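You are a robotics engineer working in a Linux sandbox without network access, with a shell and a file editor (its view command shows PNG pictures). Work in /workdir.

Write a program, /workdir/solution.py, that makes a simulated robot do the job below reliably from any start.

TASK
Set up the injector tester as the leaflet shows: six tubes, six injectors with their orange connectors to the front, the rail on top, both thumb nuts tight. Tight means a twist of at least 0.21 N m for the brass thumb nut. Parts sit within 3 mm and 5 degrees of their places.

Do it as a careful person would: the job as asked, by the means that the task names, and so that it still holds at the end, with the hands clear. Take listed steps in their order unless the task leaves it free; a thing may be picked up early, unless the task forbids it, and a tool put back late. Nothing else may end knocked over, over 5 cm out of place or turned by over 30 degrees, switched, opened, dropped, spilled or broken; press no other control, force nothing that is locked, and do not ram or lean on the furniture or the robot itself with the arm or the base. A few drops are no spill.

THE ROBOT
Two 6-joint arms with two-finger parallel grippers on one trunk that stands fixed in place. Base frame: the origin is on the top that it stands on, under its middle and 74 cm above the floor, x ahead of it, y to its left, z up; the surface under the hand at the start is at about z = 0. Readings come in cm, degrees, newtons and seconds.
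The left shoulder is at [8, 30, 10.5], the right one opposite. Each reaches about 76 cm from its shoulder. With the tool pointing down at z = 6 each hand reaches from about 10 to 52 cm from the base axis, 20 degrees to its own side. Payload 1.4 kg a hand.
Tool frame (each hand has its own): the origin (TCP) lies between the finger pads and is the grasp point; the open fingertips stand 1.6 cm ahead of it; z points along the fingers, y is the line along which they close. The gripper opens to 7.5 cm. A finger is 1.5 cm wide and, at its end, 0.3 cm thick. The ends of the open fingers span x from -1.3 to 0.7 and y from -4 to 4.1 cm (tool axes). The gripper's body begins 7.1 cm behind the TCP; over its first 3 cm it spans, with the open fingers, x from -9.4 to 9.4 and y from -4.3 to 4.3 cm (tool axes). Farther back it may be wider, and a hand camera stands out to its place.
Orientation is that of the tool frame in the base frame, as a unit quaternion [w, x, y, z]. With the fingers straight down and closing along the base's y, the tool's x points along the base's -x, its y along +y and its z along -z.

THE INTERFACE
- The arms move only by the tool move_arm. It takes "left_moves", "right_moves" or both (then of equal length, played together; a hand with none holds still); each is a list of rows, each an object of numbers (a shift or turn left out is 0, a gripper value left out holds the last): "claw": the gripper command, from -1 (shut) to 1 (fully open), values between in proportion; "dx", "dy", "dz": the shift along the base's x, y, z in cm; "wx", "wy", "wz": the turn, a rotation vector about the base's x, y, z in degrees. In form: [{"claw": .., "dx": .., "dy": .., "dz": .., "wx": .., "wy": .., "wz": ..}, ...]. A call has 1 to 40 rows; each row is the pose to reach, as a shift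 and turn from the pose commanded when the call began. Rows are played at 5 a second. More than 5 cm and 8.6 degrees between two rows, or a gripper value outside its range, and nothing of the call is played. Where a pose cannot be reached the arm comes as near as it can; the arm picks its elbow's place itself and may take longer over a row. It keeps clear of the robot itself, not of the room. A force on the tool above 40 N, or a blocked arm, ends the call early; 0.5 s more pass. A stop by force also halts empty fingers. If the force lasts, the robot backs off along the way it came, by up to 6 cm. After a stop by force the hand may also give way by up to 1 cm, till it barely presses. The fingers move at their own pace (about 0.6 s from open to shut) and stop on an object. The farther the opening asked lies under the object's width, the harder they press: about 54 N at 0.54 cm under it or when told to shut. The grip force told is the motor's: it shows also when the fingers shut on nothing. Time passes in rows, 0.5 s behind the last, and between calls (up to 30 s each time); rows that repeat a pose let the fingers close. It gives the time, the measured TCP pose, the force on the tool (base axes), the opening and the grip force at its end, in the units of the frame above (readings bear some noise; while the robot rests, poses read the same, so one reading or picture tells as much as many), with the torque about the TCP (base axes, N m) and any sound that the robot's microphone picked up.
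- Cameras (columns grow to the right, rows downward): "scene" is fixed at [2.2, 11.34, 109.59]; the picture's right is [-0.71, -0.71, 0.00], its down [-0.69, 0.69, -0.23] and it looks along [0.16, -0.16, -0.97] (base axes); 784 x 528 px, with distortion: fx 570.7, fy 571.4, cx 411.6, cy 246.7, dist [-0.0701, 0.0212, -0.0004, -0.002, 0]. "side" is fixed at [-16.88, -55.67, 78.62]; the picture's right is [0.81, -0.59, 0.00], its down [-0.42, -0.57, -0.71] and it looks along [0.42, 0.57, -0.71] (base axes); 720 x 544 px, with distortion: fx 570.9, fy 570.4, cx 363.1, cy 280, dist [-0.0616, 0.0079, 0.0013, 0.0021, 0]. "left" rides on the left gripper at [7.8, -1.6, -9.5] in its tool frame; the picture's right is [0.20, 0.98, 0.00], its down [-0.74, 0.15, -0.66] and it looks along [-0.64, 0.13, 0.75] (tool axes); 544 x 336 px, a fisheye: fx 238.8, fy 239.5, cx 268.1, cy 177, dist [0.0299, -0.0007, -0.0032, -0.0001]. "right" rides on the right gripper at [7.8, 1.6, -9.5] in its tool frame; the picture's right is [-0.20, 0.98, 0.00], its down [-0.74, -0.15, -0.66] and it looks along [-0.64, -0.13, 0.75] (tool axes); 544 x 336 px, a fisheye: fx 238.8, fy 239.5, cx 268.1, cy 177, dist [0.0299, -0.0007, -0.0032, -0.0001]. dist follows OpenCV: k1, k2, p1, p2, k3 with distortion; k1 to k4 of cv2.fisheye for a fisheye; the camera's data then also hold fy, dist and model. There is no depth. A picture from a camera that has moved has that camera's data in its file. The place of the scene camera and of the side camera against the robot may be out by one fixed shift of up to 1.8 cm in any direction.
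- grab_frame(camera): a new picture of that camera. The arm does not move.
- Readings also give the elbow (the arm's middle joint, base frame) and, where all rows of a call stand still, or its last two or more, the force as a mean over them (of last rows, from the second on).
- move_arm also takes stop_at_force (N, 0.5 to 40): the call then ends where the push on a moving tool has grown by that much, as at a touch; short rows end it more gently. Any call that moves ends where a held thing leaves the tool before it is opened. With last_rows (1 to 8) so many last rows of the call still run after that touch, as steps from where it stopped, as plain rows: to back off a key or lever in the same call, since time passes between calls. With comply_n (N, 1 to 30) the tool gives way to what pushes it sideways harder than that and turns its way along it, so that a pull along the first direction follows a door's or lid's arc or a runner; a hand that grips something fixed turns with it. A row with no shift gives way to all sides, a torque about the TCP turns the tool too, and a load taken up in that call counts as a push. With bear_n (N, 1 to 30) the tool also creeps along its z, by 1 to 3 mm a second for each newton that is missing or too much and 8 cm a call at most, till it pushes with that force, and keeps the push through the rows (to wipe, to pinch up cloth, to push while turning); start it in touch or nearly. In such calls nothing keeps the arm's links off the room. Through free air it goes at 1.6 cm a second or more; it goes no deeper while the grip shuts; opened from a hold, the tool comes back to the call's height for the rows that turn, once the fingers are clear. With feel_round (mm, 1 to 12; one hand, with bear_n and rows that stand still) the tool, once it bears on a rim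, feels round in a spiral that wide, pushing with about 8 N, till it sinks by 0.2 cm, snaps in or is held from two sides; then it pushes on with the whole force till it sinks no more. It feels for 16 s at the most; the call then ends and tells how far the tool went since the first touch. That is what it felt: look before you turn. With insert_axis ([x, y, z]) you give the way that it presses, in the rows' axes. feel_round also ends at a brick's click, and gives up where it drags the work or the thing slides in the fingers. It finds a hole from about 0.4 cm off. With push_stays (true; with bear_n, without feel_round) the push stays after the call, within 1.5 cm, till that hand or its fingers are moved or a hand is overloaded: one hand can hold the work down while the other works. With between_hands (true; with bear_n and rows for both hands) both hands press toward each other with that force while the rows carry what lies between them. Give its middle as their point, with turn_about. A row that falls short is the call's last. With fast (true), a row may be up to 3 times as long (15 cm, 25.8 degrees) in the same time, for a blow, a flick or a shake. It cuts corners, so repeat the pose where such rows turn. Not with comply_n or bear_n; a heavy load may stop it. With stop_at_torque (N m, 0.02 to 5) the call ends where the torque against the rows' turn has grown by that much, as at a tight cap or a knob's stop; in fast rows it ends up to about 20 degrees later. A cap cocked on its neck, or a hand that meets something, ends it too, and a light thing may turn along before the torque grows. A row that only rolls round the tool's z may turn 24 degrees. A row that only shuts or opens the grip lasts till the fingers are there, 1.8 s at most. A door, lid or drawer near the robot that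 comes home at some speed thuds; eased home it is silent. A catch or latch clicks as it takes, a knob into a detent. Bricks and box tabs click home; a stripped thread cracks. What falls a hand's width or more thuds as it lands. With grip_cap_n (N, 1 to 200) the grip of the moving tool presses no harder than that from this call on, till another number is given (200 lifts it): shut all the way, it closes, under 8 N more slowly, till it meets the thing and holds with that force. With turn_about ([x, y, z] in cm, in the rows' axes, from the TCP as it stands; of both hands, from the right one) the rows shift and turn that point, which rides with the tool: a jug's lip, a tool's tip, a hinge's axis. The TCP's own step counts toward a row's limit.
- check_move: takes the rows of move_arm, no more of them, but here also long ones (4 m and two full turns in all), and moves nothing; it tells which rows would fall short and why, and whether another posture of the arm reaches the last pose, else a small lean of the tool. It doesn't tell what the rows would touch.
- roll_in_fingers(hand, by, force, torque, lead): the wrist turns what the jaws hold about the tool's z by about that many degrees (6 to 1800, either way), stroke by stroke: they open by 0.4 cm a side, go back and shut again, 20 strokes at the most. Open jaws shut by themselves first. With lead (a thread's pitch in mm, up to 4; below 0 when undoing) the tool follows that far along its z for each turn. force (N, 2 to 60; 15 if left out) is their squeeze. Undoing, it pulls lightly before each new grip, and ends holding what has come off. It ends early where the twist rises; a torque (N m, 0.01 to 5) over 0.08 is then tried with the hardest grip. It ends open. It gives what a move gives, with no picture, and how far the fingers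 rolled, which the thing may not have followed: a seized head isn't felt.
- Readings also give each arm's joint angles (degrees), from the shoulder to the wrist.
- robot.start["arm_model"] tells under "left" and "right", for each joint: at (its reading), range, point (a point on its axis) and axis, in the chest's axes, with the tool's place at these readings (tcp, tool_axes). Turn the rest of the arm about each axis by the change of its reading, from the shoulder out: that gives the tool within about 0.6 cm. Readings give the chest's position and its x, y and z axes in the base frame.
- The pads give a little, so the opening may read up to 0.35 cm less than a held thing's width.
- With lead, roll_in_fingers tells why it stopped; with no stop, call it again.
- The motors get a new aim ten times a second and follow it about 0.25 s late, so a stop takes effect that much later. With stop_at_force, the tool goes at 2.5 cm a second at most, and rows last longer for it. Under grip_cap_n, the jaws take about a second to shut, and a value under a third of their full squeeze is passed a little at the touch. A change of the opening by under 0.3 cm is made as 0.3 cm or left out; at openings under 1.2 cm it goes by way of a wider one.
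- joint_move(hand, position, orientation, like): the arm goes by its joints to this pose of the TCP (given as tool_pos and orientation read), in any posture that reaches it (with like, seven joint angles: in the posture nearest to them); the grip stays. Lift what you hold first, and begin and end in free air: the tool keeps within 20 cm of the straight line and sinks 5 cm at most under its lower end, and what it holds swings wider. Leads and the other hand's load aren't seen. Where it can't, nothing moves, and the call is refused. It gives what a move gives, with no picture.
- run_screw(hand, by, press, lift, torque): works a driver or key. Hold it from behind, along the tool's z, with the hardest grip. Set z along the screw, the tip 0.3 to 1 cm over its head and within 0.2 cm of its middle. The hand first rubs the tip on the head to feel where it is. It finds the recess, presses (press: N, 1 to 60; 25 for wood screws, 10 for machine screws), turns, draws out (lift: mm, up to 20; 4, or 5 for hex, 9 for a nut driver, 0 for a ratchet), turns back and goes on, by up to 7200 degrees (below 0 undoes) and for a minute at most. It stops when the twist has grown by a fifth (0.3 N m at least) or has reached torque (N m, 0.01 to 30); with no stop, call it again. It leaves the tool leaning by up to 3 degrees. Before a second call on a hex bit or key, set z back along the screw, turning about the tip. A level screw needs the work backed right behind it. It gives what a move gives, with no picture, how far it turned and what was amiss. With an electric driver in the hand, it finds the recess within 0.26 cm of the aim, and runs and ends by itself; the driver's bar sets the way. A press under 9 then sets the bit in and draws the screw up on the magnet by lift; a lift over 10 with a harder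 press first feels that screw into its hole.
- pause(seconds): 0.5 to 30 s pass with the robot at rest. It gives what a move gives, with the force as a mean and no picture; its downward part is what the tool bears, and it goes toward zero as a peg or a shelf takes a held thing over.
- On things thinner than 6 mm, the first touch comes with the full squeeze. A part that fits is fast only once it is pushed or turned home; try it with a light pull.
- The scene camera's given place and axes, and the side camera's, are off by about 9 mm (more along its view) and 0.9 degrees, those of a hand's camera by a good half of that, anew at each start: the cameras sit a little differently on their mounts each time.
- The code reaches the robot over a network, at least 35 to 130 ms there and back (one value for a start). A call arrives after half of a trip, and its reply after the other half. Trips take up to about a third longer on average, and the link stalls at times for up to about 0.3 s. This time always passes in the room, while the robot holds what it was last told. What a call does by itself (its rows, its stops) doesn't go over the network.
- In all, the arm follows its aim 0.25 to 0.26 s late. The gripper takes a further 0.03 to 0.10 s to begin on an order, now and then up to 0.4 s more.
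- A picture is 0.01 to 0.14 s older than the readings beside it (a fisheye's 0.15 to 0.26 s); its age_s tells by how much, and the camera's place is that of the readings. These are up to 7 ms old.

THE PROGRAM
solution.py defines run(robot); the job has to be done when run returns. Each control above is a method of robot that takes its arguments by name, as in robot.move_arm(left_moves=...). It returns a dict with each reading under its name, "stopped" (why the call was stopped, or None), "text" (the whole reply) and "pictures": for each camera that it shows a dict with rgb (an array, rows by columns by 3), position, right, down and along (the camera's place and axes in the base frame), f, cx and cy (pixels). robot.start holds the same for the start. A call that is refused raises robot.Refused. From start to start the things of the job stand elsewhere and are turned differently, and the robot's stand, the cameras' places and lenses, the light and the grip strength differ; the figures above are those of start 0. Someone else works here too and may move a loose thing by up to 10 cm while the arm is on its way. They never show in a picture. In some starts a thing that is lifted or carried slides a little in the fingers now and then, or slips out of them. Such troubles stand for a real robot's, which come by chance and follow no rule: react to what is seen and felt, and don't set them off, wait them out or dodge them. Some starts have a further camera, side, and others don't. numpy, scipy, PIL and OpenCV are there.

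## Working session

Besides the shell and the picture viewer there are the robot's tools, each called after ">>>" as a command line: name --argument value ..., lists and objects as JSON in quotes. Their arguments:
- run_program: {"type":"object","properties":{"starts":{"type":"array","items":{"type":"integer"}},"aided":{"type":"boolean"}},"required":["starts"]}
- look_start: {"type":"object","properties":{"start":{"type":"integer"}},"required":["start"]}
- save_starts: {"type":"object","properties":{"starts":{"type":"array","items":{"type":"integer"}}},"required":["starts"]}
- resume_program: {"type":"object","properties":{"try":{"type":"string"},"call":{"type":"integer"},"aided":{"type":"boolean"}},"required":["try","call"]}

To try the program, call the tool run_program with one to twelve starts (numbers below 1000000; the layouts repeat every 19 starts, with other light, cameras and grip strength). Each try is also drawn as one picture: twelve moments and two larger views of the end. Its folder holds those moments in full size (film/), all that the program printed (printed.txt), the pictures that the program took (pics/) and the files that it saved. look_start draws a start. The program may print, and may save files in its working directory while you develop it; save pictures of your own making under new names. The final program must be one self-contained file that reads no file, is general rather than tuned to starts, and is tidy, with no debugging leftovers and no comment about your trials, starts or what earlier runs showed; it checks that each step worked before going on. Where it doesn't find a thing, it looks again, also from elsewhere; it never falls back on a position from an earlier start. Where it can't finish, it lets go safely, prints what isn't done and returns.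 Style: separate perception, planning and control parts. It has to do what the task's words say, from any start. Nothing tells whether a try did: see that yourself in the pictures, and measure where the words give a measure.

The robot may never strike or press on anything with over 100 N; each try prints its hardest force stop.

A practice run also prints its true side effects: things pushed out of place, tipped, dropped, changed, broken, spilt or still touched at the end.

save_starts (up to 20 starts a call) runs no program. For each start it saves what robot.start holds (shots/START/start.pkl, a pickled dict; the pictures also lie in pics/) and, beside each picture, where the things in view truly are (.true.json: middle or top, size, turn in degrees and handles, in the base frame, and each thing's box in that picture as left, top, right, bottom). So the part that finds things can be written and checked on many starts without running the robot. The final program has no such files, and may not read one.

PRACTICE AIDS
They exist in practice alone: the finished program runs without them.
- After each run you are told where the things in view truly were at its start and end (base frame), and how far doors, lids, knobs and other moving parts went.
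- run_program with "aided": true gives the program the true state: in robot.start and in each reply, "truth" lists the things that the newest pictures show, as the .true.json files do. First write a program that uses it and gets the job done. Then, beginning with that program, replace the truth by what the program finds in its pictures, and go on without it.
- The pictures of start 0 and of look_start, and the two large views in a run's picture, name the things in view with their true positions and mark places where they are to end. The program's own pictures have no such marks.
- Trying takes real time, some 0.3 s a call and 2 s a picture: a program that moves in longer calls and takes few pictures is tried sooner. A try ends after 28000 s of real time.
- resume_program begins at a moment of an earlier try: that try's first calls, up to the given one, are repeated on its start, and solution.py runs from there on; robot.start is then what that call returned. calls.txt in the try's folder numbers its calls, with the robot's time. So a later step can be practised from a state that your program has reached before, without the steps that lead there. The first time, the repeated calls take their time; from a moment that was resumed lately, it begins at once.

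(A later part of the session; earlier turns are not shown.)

View /workdir/v/leaf.png

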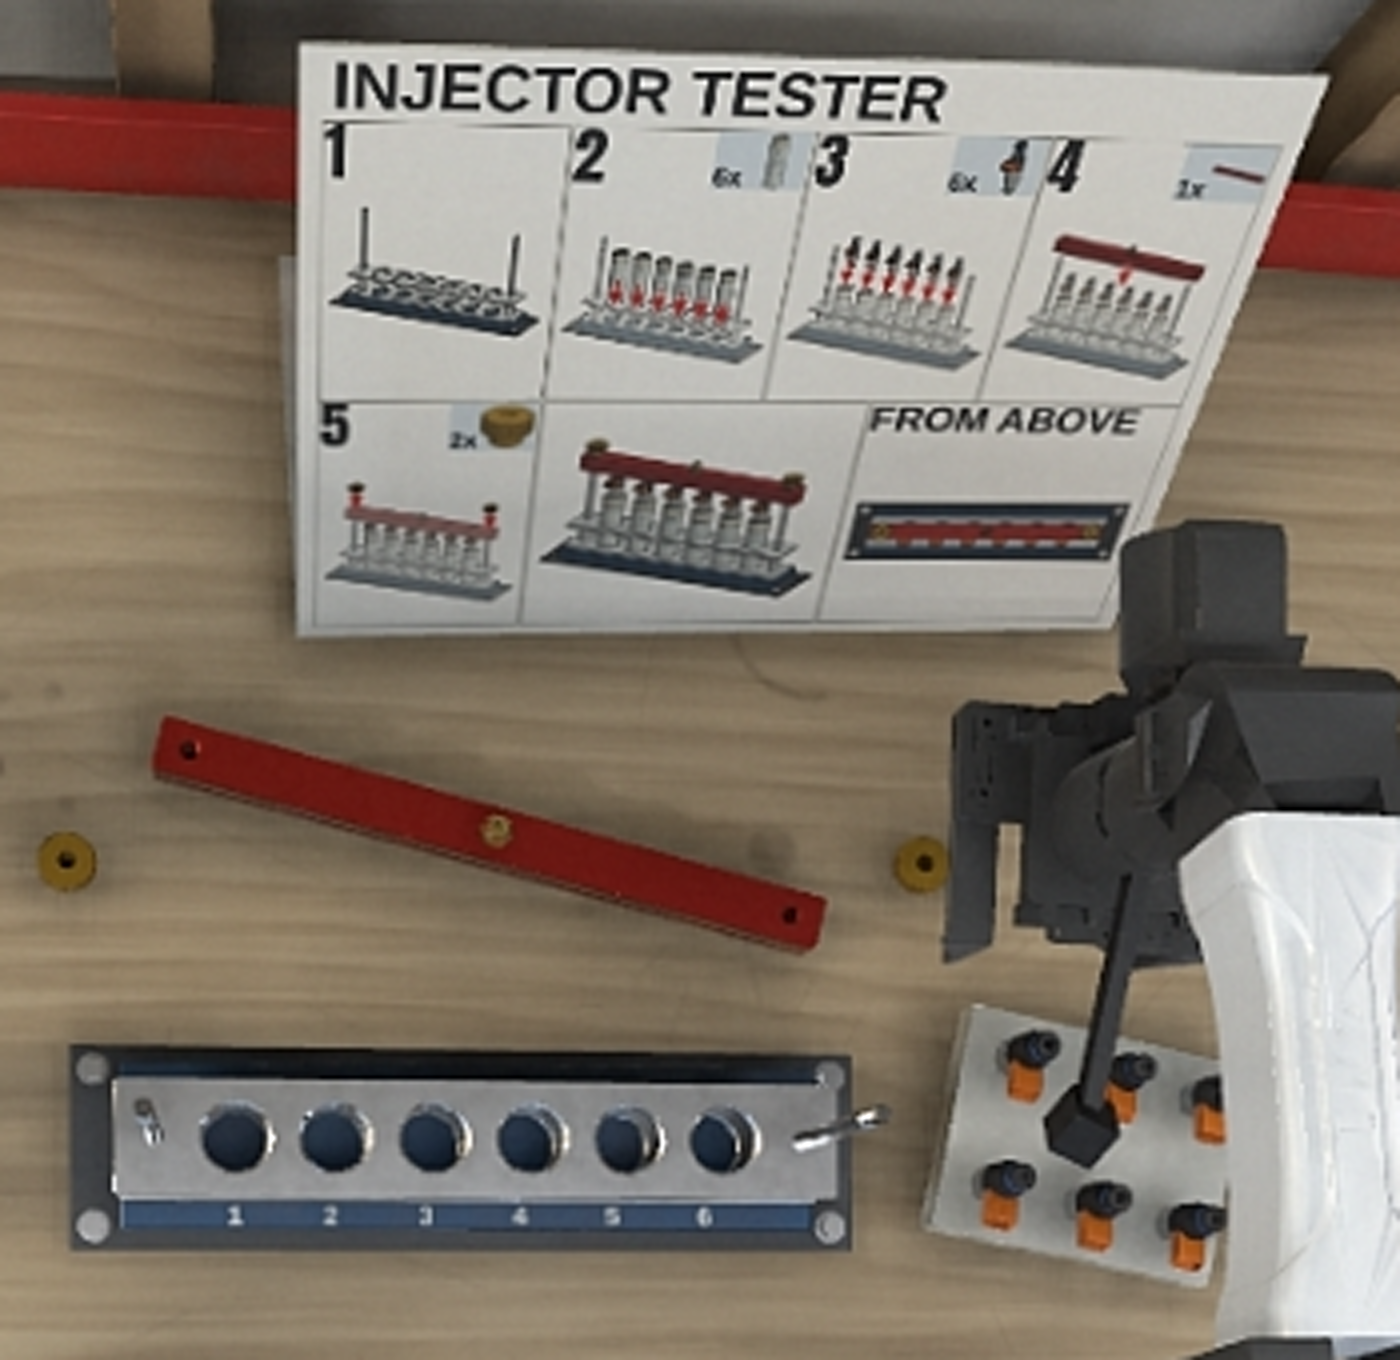

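```bash
cd /workdir; python3 -c "
import cv2,numpy as np
def m(ss,cam,out):
    ims=[cv2.imread(f'shots/{s}/pics/000_{cam}.png') for s in ss]
    cv2.imwrite(out,np.vstack([np.hstack(ims[i:i+2]) for i in range(0,len(ims),2)]))
m([9,14,18,13],'scene','v/a.png')
m([5,7,10,12,17,11],'scene','v/b.png')
"
```

```text
(no output)
```

View /workdir/v/a.png

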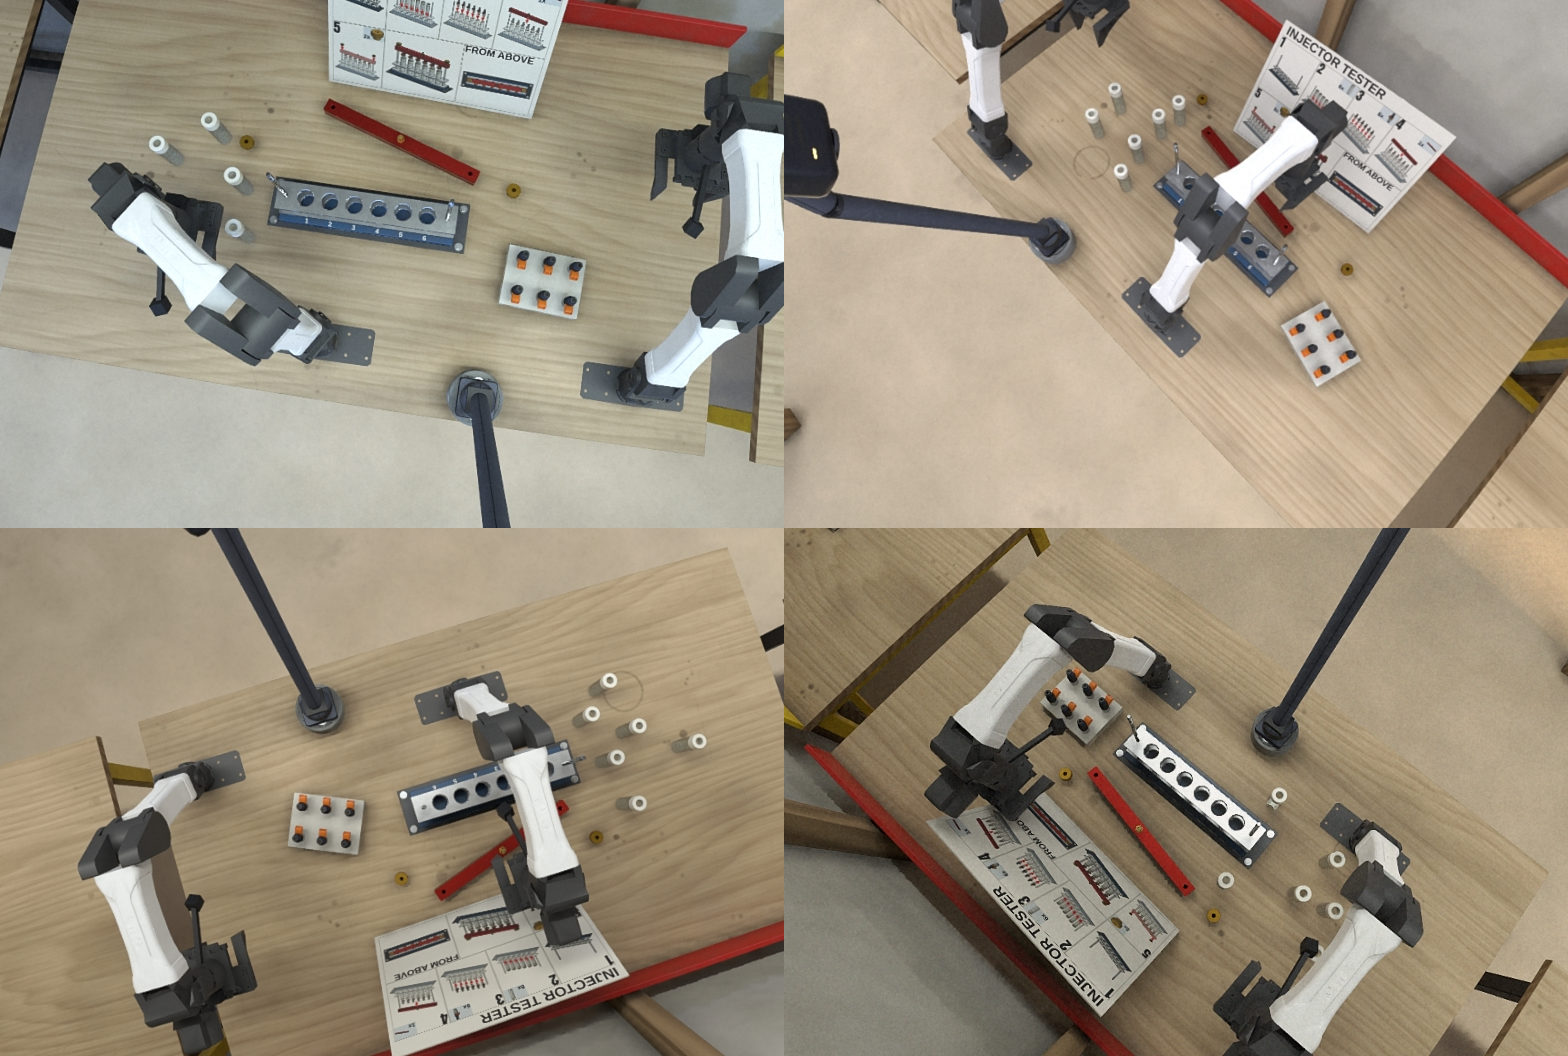

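View /workdir/v/b.png

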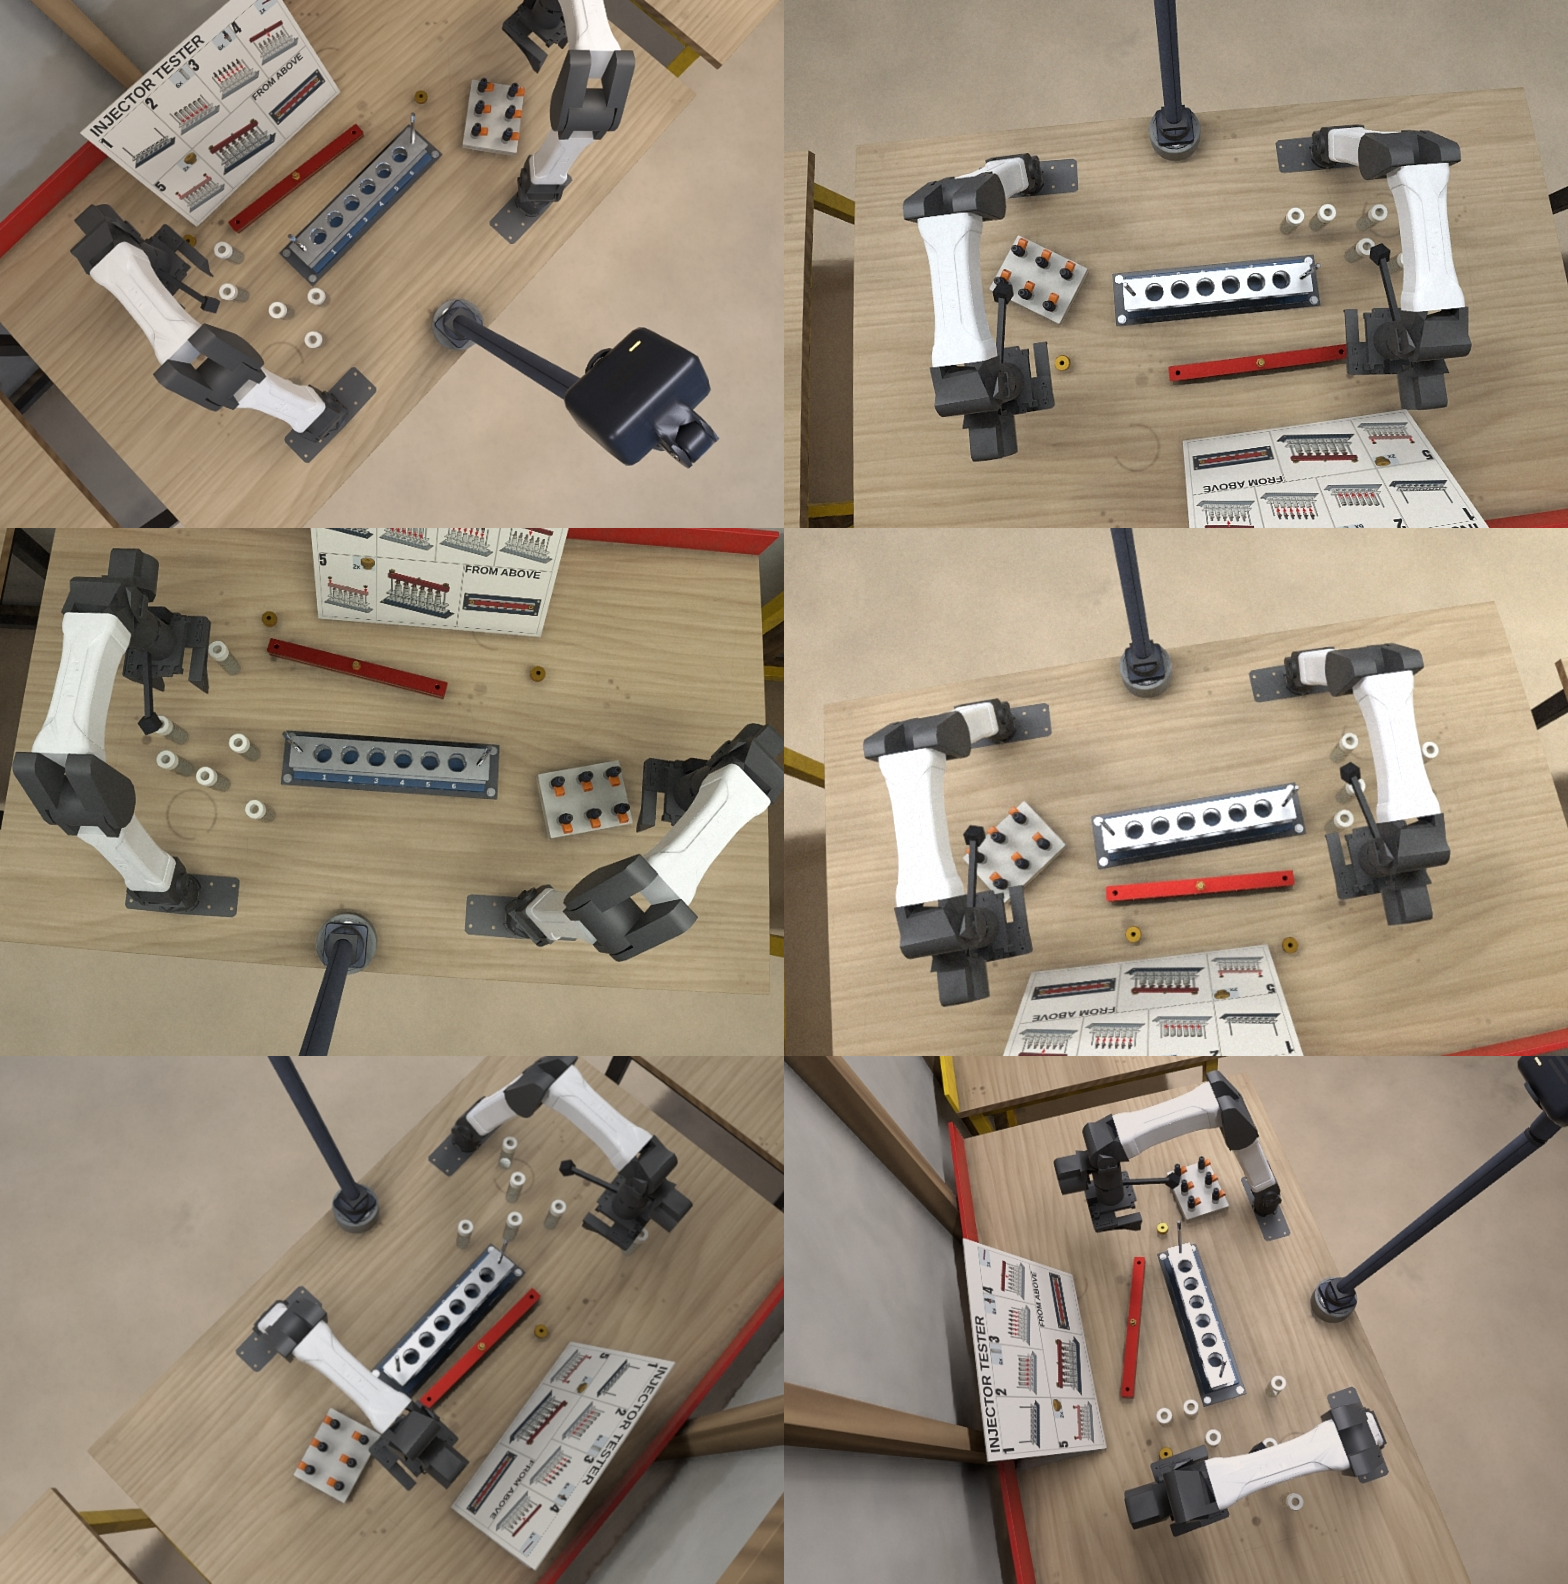

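```bash
cd /workdir; cat > dev/kin0.py <<'E'
import numpy as np, pickle
from scipy.spatial.transform import Rotation as Rot
for s in (0,1,5,9,10):
  d=pickle.load(open(f'shots/{s}/start.pkl','rb'))
  for h in ('left','right'):
    m=d['arm_model'][h]
    idx=[0,1,3,4,5,6]
    at=np.array(m['at'])[idx]; P=np.array(m['point'])[idx]; A=np.array(m['axis'])[idx]
    q=np.array([0,0,90,90,90,0.])
    R=np.eye(3);t=np.zeros(3); pts=[];ax=[]
    for i in range(6):
        pts.append(R@P[i]+t); ax.append(R@A[i])
        r=Rot.from_rotvec(A[i]/np.linalg.norm(A[i])*np.radians(q[i]-at[i])).as_matrix()
        t=R@(P[i]-r@P[i])+t; R=R@r
    print(s,h,np.round(pts,2).tolist(),np.round(R@m['tcp']+t,2))
    if s==0: print(np.round(ax,3).tolist(), np.round(R@np.array(m['tool_axes']).T,3).tolist())
E
python3 dev/kin0.py
```

```text
0 left [[6.0, 30.0, -4.09], [8.0, 30.0, 0.0], [8.0, 29.99, 26.4], [32.5, 29.99, 32.41], [36.44, 30.0, 25.0], [32.5, 30.0, 21.48]] [28.1  29.99  8.37]
[[0.0, 0.0, -1.0], [0.0, 1.0, 0.0], [0.0, 1.0, -0.0], [0.0, 1.0, -0.0], [1.0, -0.0, -0.0], [0.0, -0.0, 1.0]] [[-1.0, 0.0, -0.0], [0.0, 1.0, 0.0], [-0.0, 0.0, -1.0]]
0 right [[6.0, -30.0, -4.09], [8.0, -30.0, 0.0], [8.0, -30.0, 26.41], [32.5, -30.0, 32.41], [36.45, -30.0, 25.01], [32.5, -30.0, 21.48]] [ 28.1  -30.     8.38]
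[[0.0, 0.0, 1.0], [-0.0, 1.0, 0.0], [-0.0, 1.0, -0.0], [-0.0, 1.0, -0.0], [-1.0, -0.0, -0.0], [0.0, -0.0, -1.0]] [[-1.0, -0.0, 0.0], [-0.0, 1.0, -0.0], [-0.0, -0.0, -1.0]]
1 left [[6.0, 30.0, -4.09], [8.0, 30.0, 0.0], [8.0, 29.99, 26.41], [32.5, 30.0, 32.41], [36.45, 30.0, 25.0], [32.5, 30.0, 21.48]] [28.1  30.    8.37]
1 right [[6.0, -30.0, -4.09], [8.0, -30.0, 0.0], [8.0, -29.99, 26.4], [32.49, -30.0, 32.41], [36.45, -30.0, 25.01], [32.5, -30.0, 21.48]] [ 28.1  -30.     8.37]
5 left [[6.0, 30.0, -4.09], [8.0, 30.0, 0.0], [8.0, 30.0, 26.4], [32.5, 30.0, 32.4], [36.45, 30.0, 25.0], [32.5, 30.0, 21.47]] [28.1  29.99  8.37]
5 right [[6.0, -30.0, -4.09], [8.0, -30.0, 0.0], [8.0, -29.99, 26.4], [32.5, -30.0, 32.41], [36.44, -30.0, 25.01], [32.5, -30.0, 21.48]] [ 28.1  -29.99   8.37]
9 left [[6.0, 30.0, -4.09], [8.0, 30.0, 0.0], [8.0, 30.0, 26.41], [32.51, 30.0, 32.4], [36.45, 30.0, 25.01], [32.5, 30.0, 21.47]] [28.11 30.    8.38]
9 right [[6.0, -30.0, -4.09], [8.0, -30.0, 0.0], [8.0, -29.99, 26.4], [32.5, -30.0, 32.4], [36.45, -30.0, 25.01], [32.5, -30.0, 21.47]] [ 28.1  -30.     8.37]
10 left [[6.0, 30.0, -4.09], [8.0, 30.0, 0.0], [8.0, 30.0, 26.41], [32.5, 30.0, 32.4], [36.44, 29.99, 25.01], [32.5, 30.0, 21.47]] [28.1  29.99  8.37]
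10 right [[6.0, -30.0, -4.09], [8.0, -30.0, 0.0], [8.0, -30.0, 26.41], [32.5, -29.99, 32.4], [36.45, -30.0, 25.0], [32.5, -29.99, 21.47]] [ 28.11 -30.     8.38]
```

```bash
cd /workdir
cat > dev/kin.py <<'E'
import numpy as np
from scipy.spatial.transform import Rotation as Rot
R0=np.diag([-1.,1,-1])
def Rx(a): c,s=np.cos(a),np.sin(a); return np.array([[1,0,0],[0,c,-s],[0,s,c]])
def Ry(a): c,s=np.cos(a),np.sin(a); return np.array([[c,0,s],[0,1,0],[-s,0,c]])
def Rz(a): c,s=np.cos(a),np.sin(a); return np.array([[c,-s,0],[s,c,0],[0,0,1]])
LIM=np.array([[-148,173],[-88,118],[2,175],[-88,88],[2,178],[-118,118]])
def fk(h,q):
    sg=-1 if h=='left' else 1
    q=np.radians(q)
    R=Rz(sg*q[0]); p=np.array([6,-30*sg,10.5])+R@[2,0,0]
    R=R@Ry(q[1]); p=p+R@[0,0,26.4]
    R=R@Ry(q[2]-np.pi/2); p=p+R@[24.5,0,6]
    R=R@Ry(q[3]-np.pi/2); p=p+R@[0,0,-7.4]
    R=R@Rx(-sg*(q[4]-np.pi/2))@Rz(-sg*q[5])@R0
    return p+R@[4.4,0,16.63],R
def ik(h,p,R):
    sg=-1 if h=='left' else 1
    W=p-R@[4.4,0,16.63]-[6,-30*sg,10.5]
    a=np.arctan2(W[1],W[0])
    M=Rz(-a)@R@R0
    b=np.arcsin(np.clip(-M[1,2],-1,1)); phi=np.arctan2(M[0,2],M[2,2]); c=np.arctan2(M[1,0],M[1,1])
    r=np.hypot(W[0],W[1])-2+7.4*np.sin(phi); z=W[2]+7.4*np.cos(phi)
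    L1=26.4;L2=np.hypot(24.5,6); D=np.hypot(r,z)
    if D>L1+L2 or D<2: return None
    q2=np.arctan2(r,z)-np.arccos((L1*L1+D*D-L2*L2)/(2*L1*D))
    e=np.pi-np.arccos((L1*L1+L2*L2-D*D)/(2*L1*L2))
    q3=e+np.arctan2(6,24.5)
    q4=phi-q2-q3+np.pi
    return np.degrees([sg*a,q2,q3,q4,np.pi/2-sg*b,-sg*c])
def ok(q,m=2): return q is not None and np.all(q>LIM[:,0]+m) and np.all(q<LIM[:,1]-m)
def ori(az,tilt): return Rz(np.radians(az))@Ry(-np.radians(tilt))@R0
if __name__=='__main__':
    print(fk('left',[0.23,25,71.53,83.68,89.75,0.46]))
    q=[20,30,60,50,70,30]
    for h in('left','right'): print(ik(h,*fk(h,q)))
    print('min tilt; cols radial',list(range(10,72,5)))
    for z in (1,6,9,12,14,16,18,20,22,24,27):
        row=[]
        for r in range(10,72,5):
            t=[t for t in range(-30,90) if ok(ik('left',np.array([6+r,30,z]),ori(0,t)))]
            row.append(f'{t[0]:3d}..{t[-1]:2d}' if t else '   -   ')
        print(f'{z:2d}',' '.join(row))
E
python3 dev/kin.py
```

```text
(array([39.69191124, 29.75686382, 13.58797632]), array([[-0.9999851 , -0.00403022, -0.00368263],
       [-0.0040142 ,  0.99998249, -0.00434856],
       [ 0.0037001 , -0.00433371, -0.99998376]]))
[20. 30. 60. 50. 70. 30.]
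[20. 30. 60. 50. 70. 30.]
min tilt; cols radial [10, 15, 20, 25, 30, 35, 40, 45, 50, 55, 60, 65, 70]
 1 -30..37 -30..49 -30..50 -30..56 -28..64 -20..77 -12..80  -3..83   8..88  19..89  30..89  42..89  55..89
 6 -30..43 -30..53 -30..66 -27..66 -20..72 -13..85  -6..87   2..89  12..89  23..89  34..89  45..89  58..89
 9 -30..47 -30..57 -25..69 -20..74 -14..78  -8..89  -2..89   6..89  15..89  26..89  37..89  48..89  60..89
12 -12..50 -17..61 -16..72 -12..81  -8..84  -3..89   3..89  10..89  19..89  29..89  40..89  50..89  62..89
14   0..50  -8..64  -9..75  -7..86  -4..88   1..89   6..89  13..89  21..89  32..89  42..89  52..89  64..89
16  11..50   0..67  -3..78  -2..89   0..89   4..89   9..89  16..89  24..89  34..89  44..89  55..89  66..89
18  19..50   8..71   3..81   3..89   5..89   8..89  13..89  19..89  27..89  37..89  46..89  57..89  69..89
20  27..50  15..74   9..84   8..89   9..89  12..89  16..89  22..89  30..89  39..89  49..89  59..89  71..89
22  32..50  21..75  15..88  13..89  13..89  16..89  20..89  25..89  33..89  42..89  52..89  62..89  73..89
24  37..50  26..75  20..89  18..89  18..89  20..89  23..89  29..89  36..89  45..89  55..89  64..89  76..89
27  44..50  34..75  28..89  25..89  24..89  26..89  29..89  34..89  42..89  50..89  59..89  69..89  80..89
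```

```bash
cd /workdir; cat > dev/base.py <<'E'
import pickle, time
LOG=[]
def quat2R(q): return Rot.from_quat([q[1],q[2],q[3],q[0]]).as_matrix()
class Arm:
    def __init__(s,robot,h):
        s.robot=robot; s.h=h; s.r=robot.start
        s.cp,s.cR=s.pose()
    def pose(s): return np.array(s.r[s.h+'_tool_pos'],float),quat2R(s.r[s.h+'_orientation'])
    def q(s): return np.array(s.r[s.h+'_joint angles'])[[0,1,3,4,5,6]]
    def move(s,p,R=None,claw=None,step=3.0,astep=7,hold=0,tag='',**kw):
        R=s.cR if R is None else R
        d=np.array(p,float)-s.cp; w=np.degrees(Rot.from_matrix(R@s.cR.T).as_rotvec())
        n=int(min(40-hold,max(1,np.ceil(max(np.linalg.norm(d)/step,np.linalg.norm(w)/astep)))))
        rows=[]
        for k in list(range(1,n+1))+[n]*hold:
            row=dict(zip(('dx','dy','dz','wx','wy','wz'),map(float,np.r_[d,w]*k/n)))
            if claw is not None: row['claw']=claw
            rows.append(row)
        t=time.time()
        s.r=s.robot.move_arm(**{s.h+'_moves':rows},**kw)
        s.cp,s.cR=np.array(p,float),R
        P,Q=s.pose()
        LOG.append(dict(kind='move',h=s.h,cp=s.cp,cR=s.cR,r=s.r,tag=tag))
        print(tag,s.h,'cmd',np.round(s.cp,2),'err',np.round(P-s.cp,2),np.round(np.degrees(Rot.from_matrix(Q@R.T).as_rotvec()),1),'F',s.r[s.h+'_wrist_force'],'w',s.r[s.h+'_gripper_width'],s.r['stopped'] or '', 'pics',list(s.r.get('pictures',{})),'rt %.1f'%(time.time()-t))
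        return s.r
    def grab(s,cam=None,tag=''):
        t=time.time()
        r=s.robot.grab_frame(camera=cam or s.h)
        LOG.append(dict(kind='grab',h=s.h,cam=cam or s.h,r=r,last=s.r,tag=tag,rt=time.time()-t))
        return r
def save():
    pickle.dump(LOG,open('log.pkl','wb'))
E
cat > dev/p1.py <<'E'
def run(robot):
    L=Arm(robot,'left'); R=Arm(robot,'right')
    try:
        r=L.move([40,30,27],ori(0,30)); print(r['text']); print(r.keys())
        R.move([40,-30,27],ori(0,30))
        r=L.grab(); print(r['text']); print(r.keys(), LOG[-1]['rt'])
        L.move([30,10,27],ori(-40,28)); L.grab()
        L.move([26,5,27],ori(-20,30)); L.grab()
        L.move([24,2,20],ori(-20,20)); L.grab()
        L.move([22,2,12],ori(0,5)); L.grab(); L.grab('scene'); L.grab('side')
        L.move([22,2,12],ori(0,5),claw=-1,hold=3); L.grab()
        L.move([22,2,12],ori(0,5),claw=0,hold=3); L.grab()
        L.move([24,2,27],ori(-20,30),claw=1)
        L.move([36,30,27],ori(0,30))
        R.move([26,-5,27],ori(20,30)); R.grab()
        R.move([22,-2,12],ori(0,5)); R.grab()
        R.move([24,-5,27],ori(20,30))
        R.move([26,-30,20],ori(0,10)); R.grab()
        R.move([22,-33,12],ori(20,0)); R.grab()
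        R.move([19.3,-30.2,10],ori(20,0)); R.grab()
        R.move([25.5,-28,10],ori(-60,10)); R.grab()
        R.move([25.5,-28,10],ori(-70,35)); R.grab()
        print(robot.check_move(right_moves=[dict(dz=30)]))
    finally: save()
E
cat dev/kin.py | sed '/^if __name__/,$d' > dev/k.py; cat dev/k.py dev/base.py dev/p1.py > solution.py
```

```text
(no output)
```

>>> run_program --starts '[0]' --aided true

```text
start 0: the program ran to its end; ended at 33 s after 35 calls; force stops 0; side effects: none; picture: runs/002_start0/film.png
truly, at the start (base frame, cm): measuring tube middle [25.7, 26.5, 5.0], turned 5.0 degrees; fuel injector middle [19.3, -30.2, 4.0], turned -70.0 degrees; measuring tube middle [18.5, 27.0, 5.0], turned -117.0 degrees; fuel injector middle [21.0, -34.9, 4.0], turned -70.0 degrees; measuring tube middle [22.3, 40.7, 5.0], turned -124.0 degrees; fuel injector middle [22.7, -39.6, 4.0], turned -70.0 degrees; measuring tube middle [32.1, 26.5, 5.0], turned -86.0 degrees; fuel injector middle [25.5, -28.0, 4.0], turned -70.0 degrees; measuring tube middle [33.2, 33.7, 5.0], turned 93.0 degrees; fuel injector middle [27.1, -32.7, 4.0], turned -70.0 degrees; measuring tube middle [40.5, 34.3, 5.0], turned -102.0 degrees; fuel injector middle [28.8, -37.4, 4.0], turned -70.0 degrees; red fuel rail middle [46.9, 0.4, 2.1], turned -108.0 degrees; brass thumb nut middle [46.9, 28.0, 1.0], turned 69.0 degrees; brass thumb nut middle [49.8, -22.9, 1.0], turned -113.0 degrees; injector holder middle [24.6, -33.7, 1.1], turned -70.0 degrees
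truly, at the end (base frame, cm): measuring tube middle [25.7, 26.5, 5.0], turned 5.0 degrees; fuel injector middle [19.3, -30.2, 4.0], turned -70.0 degrees; measuring tube middle [18.5, 27.0, 5.0], turned -117.0 degrees; fuel injector middle [21.0, -34.9, 4.0], turned -70.0 degrees; measuring tube middle [22.3, 40.7, 5.0], turned -124.0 degrees; fuel injector middle [22.7, -39.6, 4.0], turned -70.0 degrees; measuring tube middle [32.1, 26.5, 5.0], turned -86.0 degrees; fuel injector middle [25.5, -28.0, 4.0], turned -70.0 degrees; measuring tube middle [33.2, 33.7, 5.0], turned 93.0 degrees; fuel injector middle [27.1, -32.7, 4.0], turned -70.0 degrees; measuring tube middle [40.5, 34.3, 5.0], turned -102.0 degrees; fuel injector middle [28.8, -37.4, 4.0], turned -70.0 degrees; red fuel rail middle [46.9, 0.4, 2.1], turned -108.0 degrees; brass thumb nut middle [46.9, 28.0, 1.0], turned 69.0 degrees; brass thumb nut middle [49.8, -22.9, 1.0], turned -113.0 degrees; injector holder middle [24.6, -33.7, 1.1], turned -70.0 degrees
 short: row 1 (row 1: joint 4 at its end (1 is at the shoulder); short by 23.7 cm and 0.0 degrees; no clear posture reaches the last pose from here)', 'right hand would fall short': 'row 1 (row 1: joint 4 at its end (1 is at the shoulder); short by 23.7 cm and 0.0 degrees; no clear posture reaches the last pose from here)', 'truth': [{'name': 'measuring tube', 'centre': [25.7, 26.5, 5.0], 'size': [3.0, 3.0, 10.0], 'yaw': 5.0, 'tilt': 0, 'foot_top_z': [0.0, 10.0]}, {'name': 'fuel injector', 'centre': [19.3, -30.2, 4.0], 'size': [1.9, 3.4, 6.8], 'yaw': -70.0, 'tilt': 0, 'foot_top_z': [0.6, 7.4]}, {'name': 'measuring tube', 'centre': [18.5, 27.0, 5.0], 'size': [3.0, 3.0, 10.0], 'yaw': -117.0, 'tilt': 0, 'foot_top_z': [0.0, 10.0]}, {'name': 'fuel injector',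 'centre': [21.0, -34.9, 4.0], 'size': [1.9, 3.4, 6.8], 'yaw': -70.0, 'tilt': 0, 'foot_top_z': [0.6, 7.4]}, {'name': 'measuring tube', 'centre': [22.3, 40.7, 5.0], 'size': [3.0, 3.0, 10.0], 'yaw': -124.0, 'tilt': 0, 'foot_top_z': [0.0, 10.0]}, {'name': 'fuel injector', 'centre': [22.7, -39.6, 4.0], 'size': [1.9, 3.4, 6.8], 'yaw': -70.0, 'tilt': 0, 'foot_top_z': [0.6, 7.4]}, {'name': 'measuring tube', 'centre': [32.1, 26.5, 5.0], 'size': [3.0, 3.0, 10.0], 'yaw': -86.0, 'tilt': 0, 'foot_top_z': [0.0, 10.0]}, {'name': 'fuel injector', 'centre': [25.5, -28.0, 4.0], 'size': [1.9, 3.4, 6.8], 'yaw': -70.0, 'tilt': 0, 'foot_top_z': [0.6, 7.4]}, {'name': 'measuring tube', 'centre': [33.2, 33.7, 5.0], 'size': [3.0, 3.0, 10.0], 'yaw': 93.0, 'tilt': 0, 'foot_top_z': [0.0, 10.0]}, {'name': 'fuel injector', 'centre': [27.1, -32.7, 4.0], 'size': [1.9, 3.4, 6.8], 'yaw': -70.0, 'tilt': 0, 'foot_top_z': [0.6, 7.4]}, {'name': 'measuring tube', 'centre': [40.5, 34.3, 5.0], 'size': [3.0, 3.0, 10.0], 'yaw': -102.0, 'tilt': 0, 'foot_top_z': [0.0, 10.0]}, {'name': 'fuel injector', 'centre': [28.8, -37.4, 4.0], 'size': [1.9, 3.4, 6.8], 'yaw': -70.0, 'tilt': 0, 'foot_top_z': [0.6, 7.4]}, {'name': 'red fuel rail', 'centre': [46.9, 0.4, 2.1], 'size': [33.6, 2.6, 4.1], 'yaw': -108.0, 'tilt': 0, 'foot_top_z': [0.0, 4.1]}, {'name': 'brass thumb nut', 'centre': [46.9, 28.0, 1.0], 'size': [2.8, 2.8, 1.9], 'yaw': 69.0, 'tilt': 0, 'foot_top_z': [0.0, 1.9]}, {'name': 'brass thumb nut', 'centre': [49.8, -22.9, 1.0], 'size': [2.8, 2.8, 1.9], 'yaw': -113.0, 'tilt': 0, 'foot_top_z': [0.0, 1.9]}, {'name': 'injector holder', 'centre': [24.6, -33.7, 1.1], 'size': [15.0, 11.5, 2.2], 'yaw': -70.0, 'tilt': 0, 'foot_top_z': [0.0, 2.2]}], 'pictures': {}}
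```

```bash
cd /workdir; ls runs/* runs/002_start0/pics | head -80; cut -c1-260 runs/002_start0/printed.txt | head -70; head -5 runs/002_start0/calls.txt | cut -c1-200
```

```text
runs/002_start0:
calls.txt
film
film.png
log.pkl
pics
printed.txt
solution.py

runs/002_start0/pics:
000_left.json
000_left.png
000_right.json
000_right.png
000_scene.json
000_scene.png
000_side.json
000_side.png
003_left.json
003_left.png
006_left.json
006_left.png
008_left.json
008_left.png
010_left.json
010_left.png
012_left.json
012_left.png
013_scene.json
013_scene.png
014_side.json
014_side.png
016_left.json
016_left.png
018_left.json
018_left.png
024_right.json
024_right.png
026_right.json
026_right.png
030_right.json
030_right.png
032_right.json
032_right.png
034_right.json
034_right.png
037_right.json
037_right.png
039_right.json
039_right.png
 left cmd [40. 30. 27.] err [-0.02  0.06 -0.08] [0.1 0.5 0.3] F [-1.1, 0.1, -2.8] w 7.51  pics [] rt 1.0
time_s: 1.6
left_tool_pos: [39.98, 30.06, 26.92]
left_orientation: [0.255, -0.002, 0.967, 0.001]
left_wrist_force: [-1.1, 0.1, -2.8]
left_wrist_torque: [0.03, 0.01, 0.01]
left_gripper_width: 7.51
left_grasp_force: 0.1
left_joint angles: [-0.1, 5.4, 0.0, 66.8, 78.3, 90.0, 0.1]
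left_elbow: [10.51, 29.99, 36.8]
right_tool_pos: [39.86, -29.77, 13.77]
right_orientation: [0.002, 0.004, 1.0, 0.002]
right_wrist_force: [0.6, -0.5, 0.6]
right_wrist_torque: [-0.02, -0.02, 0.01]
right_gripper_width: 7.51
right_grasp_force: 0.1
right_joint angles: [0.2, 25.1, 0.0, 70.9, 83.8, 89.8, 0.6]
right_elbow: [19.2, -29.89, 34.4]
left joints allow a turn about the tool's z of: [120.0, -120.0]
chest position: [-0.02, 0.01, 10.5]
chest axes: [[1.0, 0.0, 0.0], [0.0, 1.0, 0.0], [0.0, 0.0, 1.0]]
dict_keys(['stopped', 'text', 'time_s', 'left_tool_pos', 'left_orientation', 'left_wrist_force', 'left_wrist_torque', 'left_gripper_width', 'left_grasp_force', 'left_joint angles', 'left_elbow', 'right_tool_pos', 'right_orientation', 'right_wrist_force', 'righ
 right cmd [ 40. -30.  27.] err [-0.16  0.04 -0.25] [0.1 0.3 0. ] F [-3.1, -0.3, -2.8] w 7.51  pics [] rt 0.7
taken
dict_keys(['stopped', 'text', 'taken', 'truth', 'pictures']) 0.562889814376831
 left cmd [30. 10. 27.] err [-0.06 -0.05  0.05] [-0.1 -0.2 -0.4] F [-2.2, 1.8, -4.3] w 7.51  pics [] rt 0.9
 left cmd [26.  5. 27.] err [ 0.05 -0.02  0.07] [-0.4 -0.2 -0.5] F [-0.2, 1.8, -1.4] w 7.51  pics [] rt 0.5
 left cmd [24.  2. 20.] err [-0.06  0.18  0.1 ] [ 0.1 -0.  -0.3] F [0.7, 1.8, -0.1] w 7.51  pics [] rt 0.6
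 left cmd [22.  2. 12.] err [-0.01  0.08  0.12] [ 0.4 -0.  -0.6] F [0.4, -1.1, 0.8] w 7.51  pics [] rt 0.6
 left cmd [22.  2. 12.] err [-0.02 -0.03  0.05] [ 0.2 -0.2 -0.2] F [-1.7, 1.9, -1.8] w 0.0  pics [] rt 0.7
 left cmd [22.  2. 12.] err [-0.02 -0.02  0.06] [ 0.2 -0.2 -0.2] F [-0.7, 0.1, 0.4] w 3.81  pics [] rt 0.6
 left cmd [24.  2. 27.] err [ 0.03 -0.09  0.05] [-0.5  0.2  0.1] F [-1.6, 3.8, -4.6] w 7.51  pics [] rt 0.8
 left cmd [36. 30. 27.] err [-0.21  0.02 -0.03] [0.1 0.3 0.4] F [-2.3, -0.2, -3.2] w 7.51  pics [] rt 1.3
 right cmd [26. -5. 27.] err [-0.05  0.04 -0.01] [0.4 0.2 0.3] F [-0.4, -2.4, -3.4] w 7.51  pics [] rt 1.1
 right cmd [22. -2. 12.] err [-0.04 -0.08  0.06] [-0.2 -0.3  0.4] F [0.3, -0.1, 1.5] w 7.51  pics [] rt 0.8
 right cmd [24. -5. 27.] err [ 0.05  0.09 -0.1 ] [0.3 0.3 0. ] F [-1.3, -2.1, -3.3] w 7.51  pics [] rt 0.8
 right cmd [ 26. -30.  20.] err [ 0.11 -0.13  0.02] [-0.2 -0.1 -0.2] F [0.6, 0.8, 0.3] w 7.51  pics [] rt 1.0
 right cmd [ 22. -33.  12.] err [-0.18  0.02  0.05] [ 0.1  0.2 -0.1] F [2.5, 1.0, 1.4] w 7.51  pics [] rt 0.6
 right cmd [ 19.3 -30.2  10. ] err [ 0.   -0.09  0.03] [0.2 0.2 0.4] F [1.9, -0.7, 1.8] w 7.51  pics [] rt 0.4
 right cmd [ 25.5 -28.   10. ] err [-0.07  0.04  0.03] [0.4 0.1 0.3] F [0.1, -0.8, 1.3] w 7.51  pics [] rt 1.2
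 right cmd [ 25.5 -28.   10. ] err [0.04 0.1  0.  ] [0.4 0.4 0.2] F [-0.5, 0.8, -0.3] w 7.51  pics [] rt 0.7
{'stopped': None, 'text': 'right hand would fall short: row 1 (row 1: joint 4 at its end (1 is at the shoulder); short by 23.7 cm and 0.0 degrees; no clear posture reaches the last pose from here)', 'right hand would fall short': 'row 1 (row 1: joint 4 at its 
1 1.6 s move_arm
2 3.1 s move_arm
3 3.2 s grab_frame
4 5.4 s move_arm
5 5.4 s grab_frame
```

```bash
cd /workdir; cat > dev/mont.py <<'E'
import sys,cv2,numpy as np,os
# mont.py out cols scale files... (hand pictures are turned upright)
out,cols,sc=sys.argv[1],int(sys.argv[2]),float(sys.argv[3])
ims=[]
for f in sys.argv[4:]:
    a=cv2.imread(f)
    if a.shape[0]==336: a=a[::-1,::-1].copy()
    a=cv2.resize(a,None,fx=sc,fy=sc,interpolation=cv2.INTER_CUBIC if sc>=1 else cv2.INTER_AREA)
    cv2.putText(a,os.path.basename(f)[:-4],(3,14),0,0.5,(0,255,255),1); ims.append(a)
while len(ims)%cols: ims.append(ims[0]*0)
cv2.imwrite(out,np.vstack([np.hstack(ims[i:i+cols]) for i in range(0,len(ims),cols)]))
E
cd runs/002_start0/pics; python3 /workdir/dev/mont.py /workdir/v/a.png 2 1.6 006_left.png 008_left.png 010_left.png 012_left.png 016_left.png 018_left.png;  python3 /workdir/dev/mont.py /workdir/v/b.png 2 1.6 024_right.png 026_right.png 032_right.png 034_right.png 037_right.png 039_right.png
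```

```text
(no output)
```

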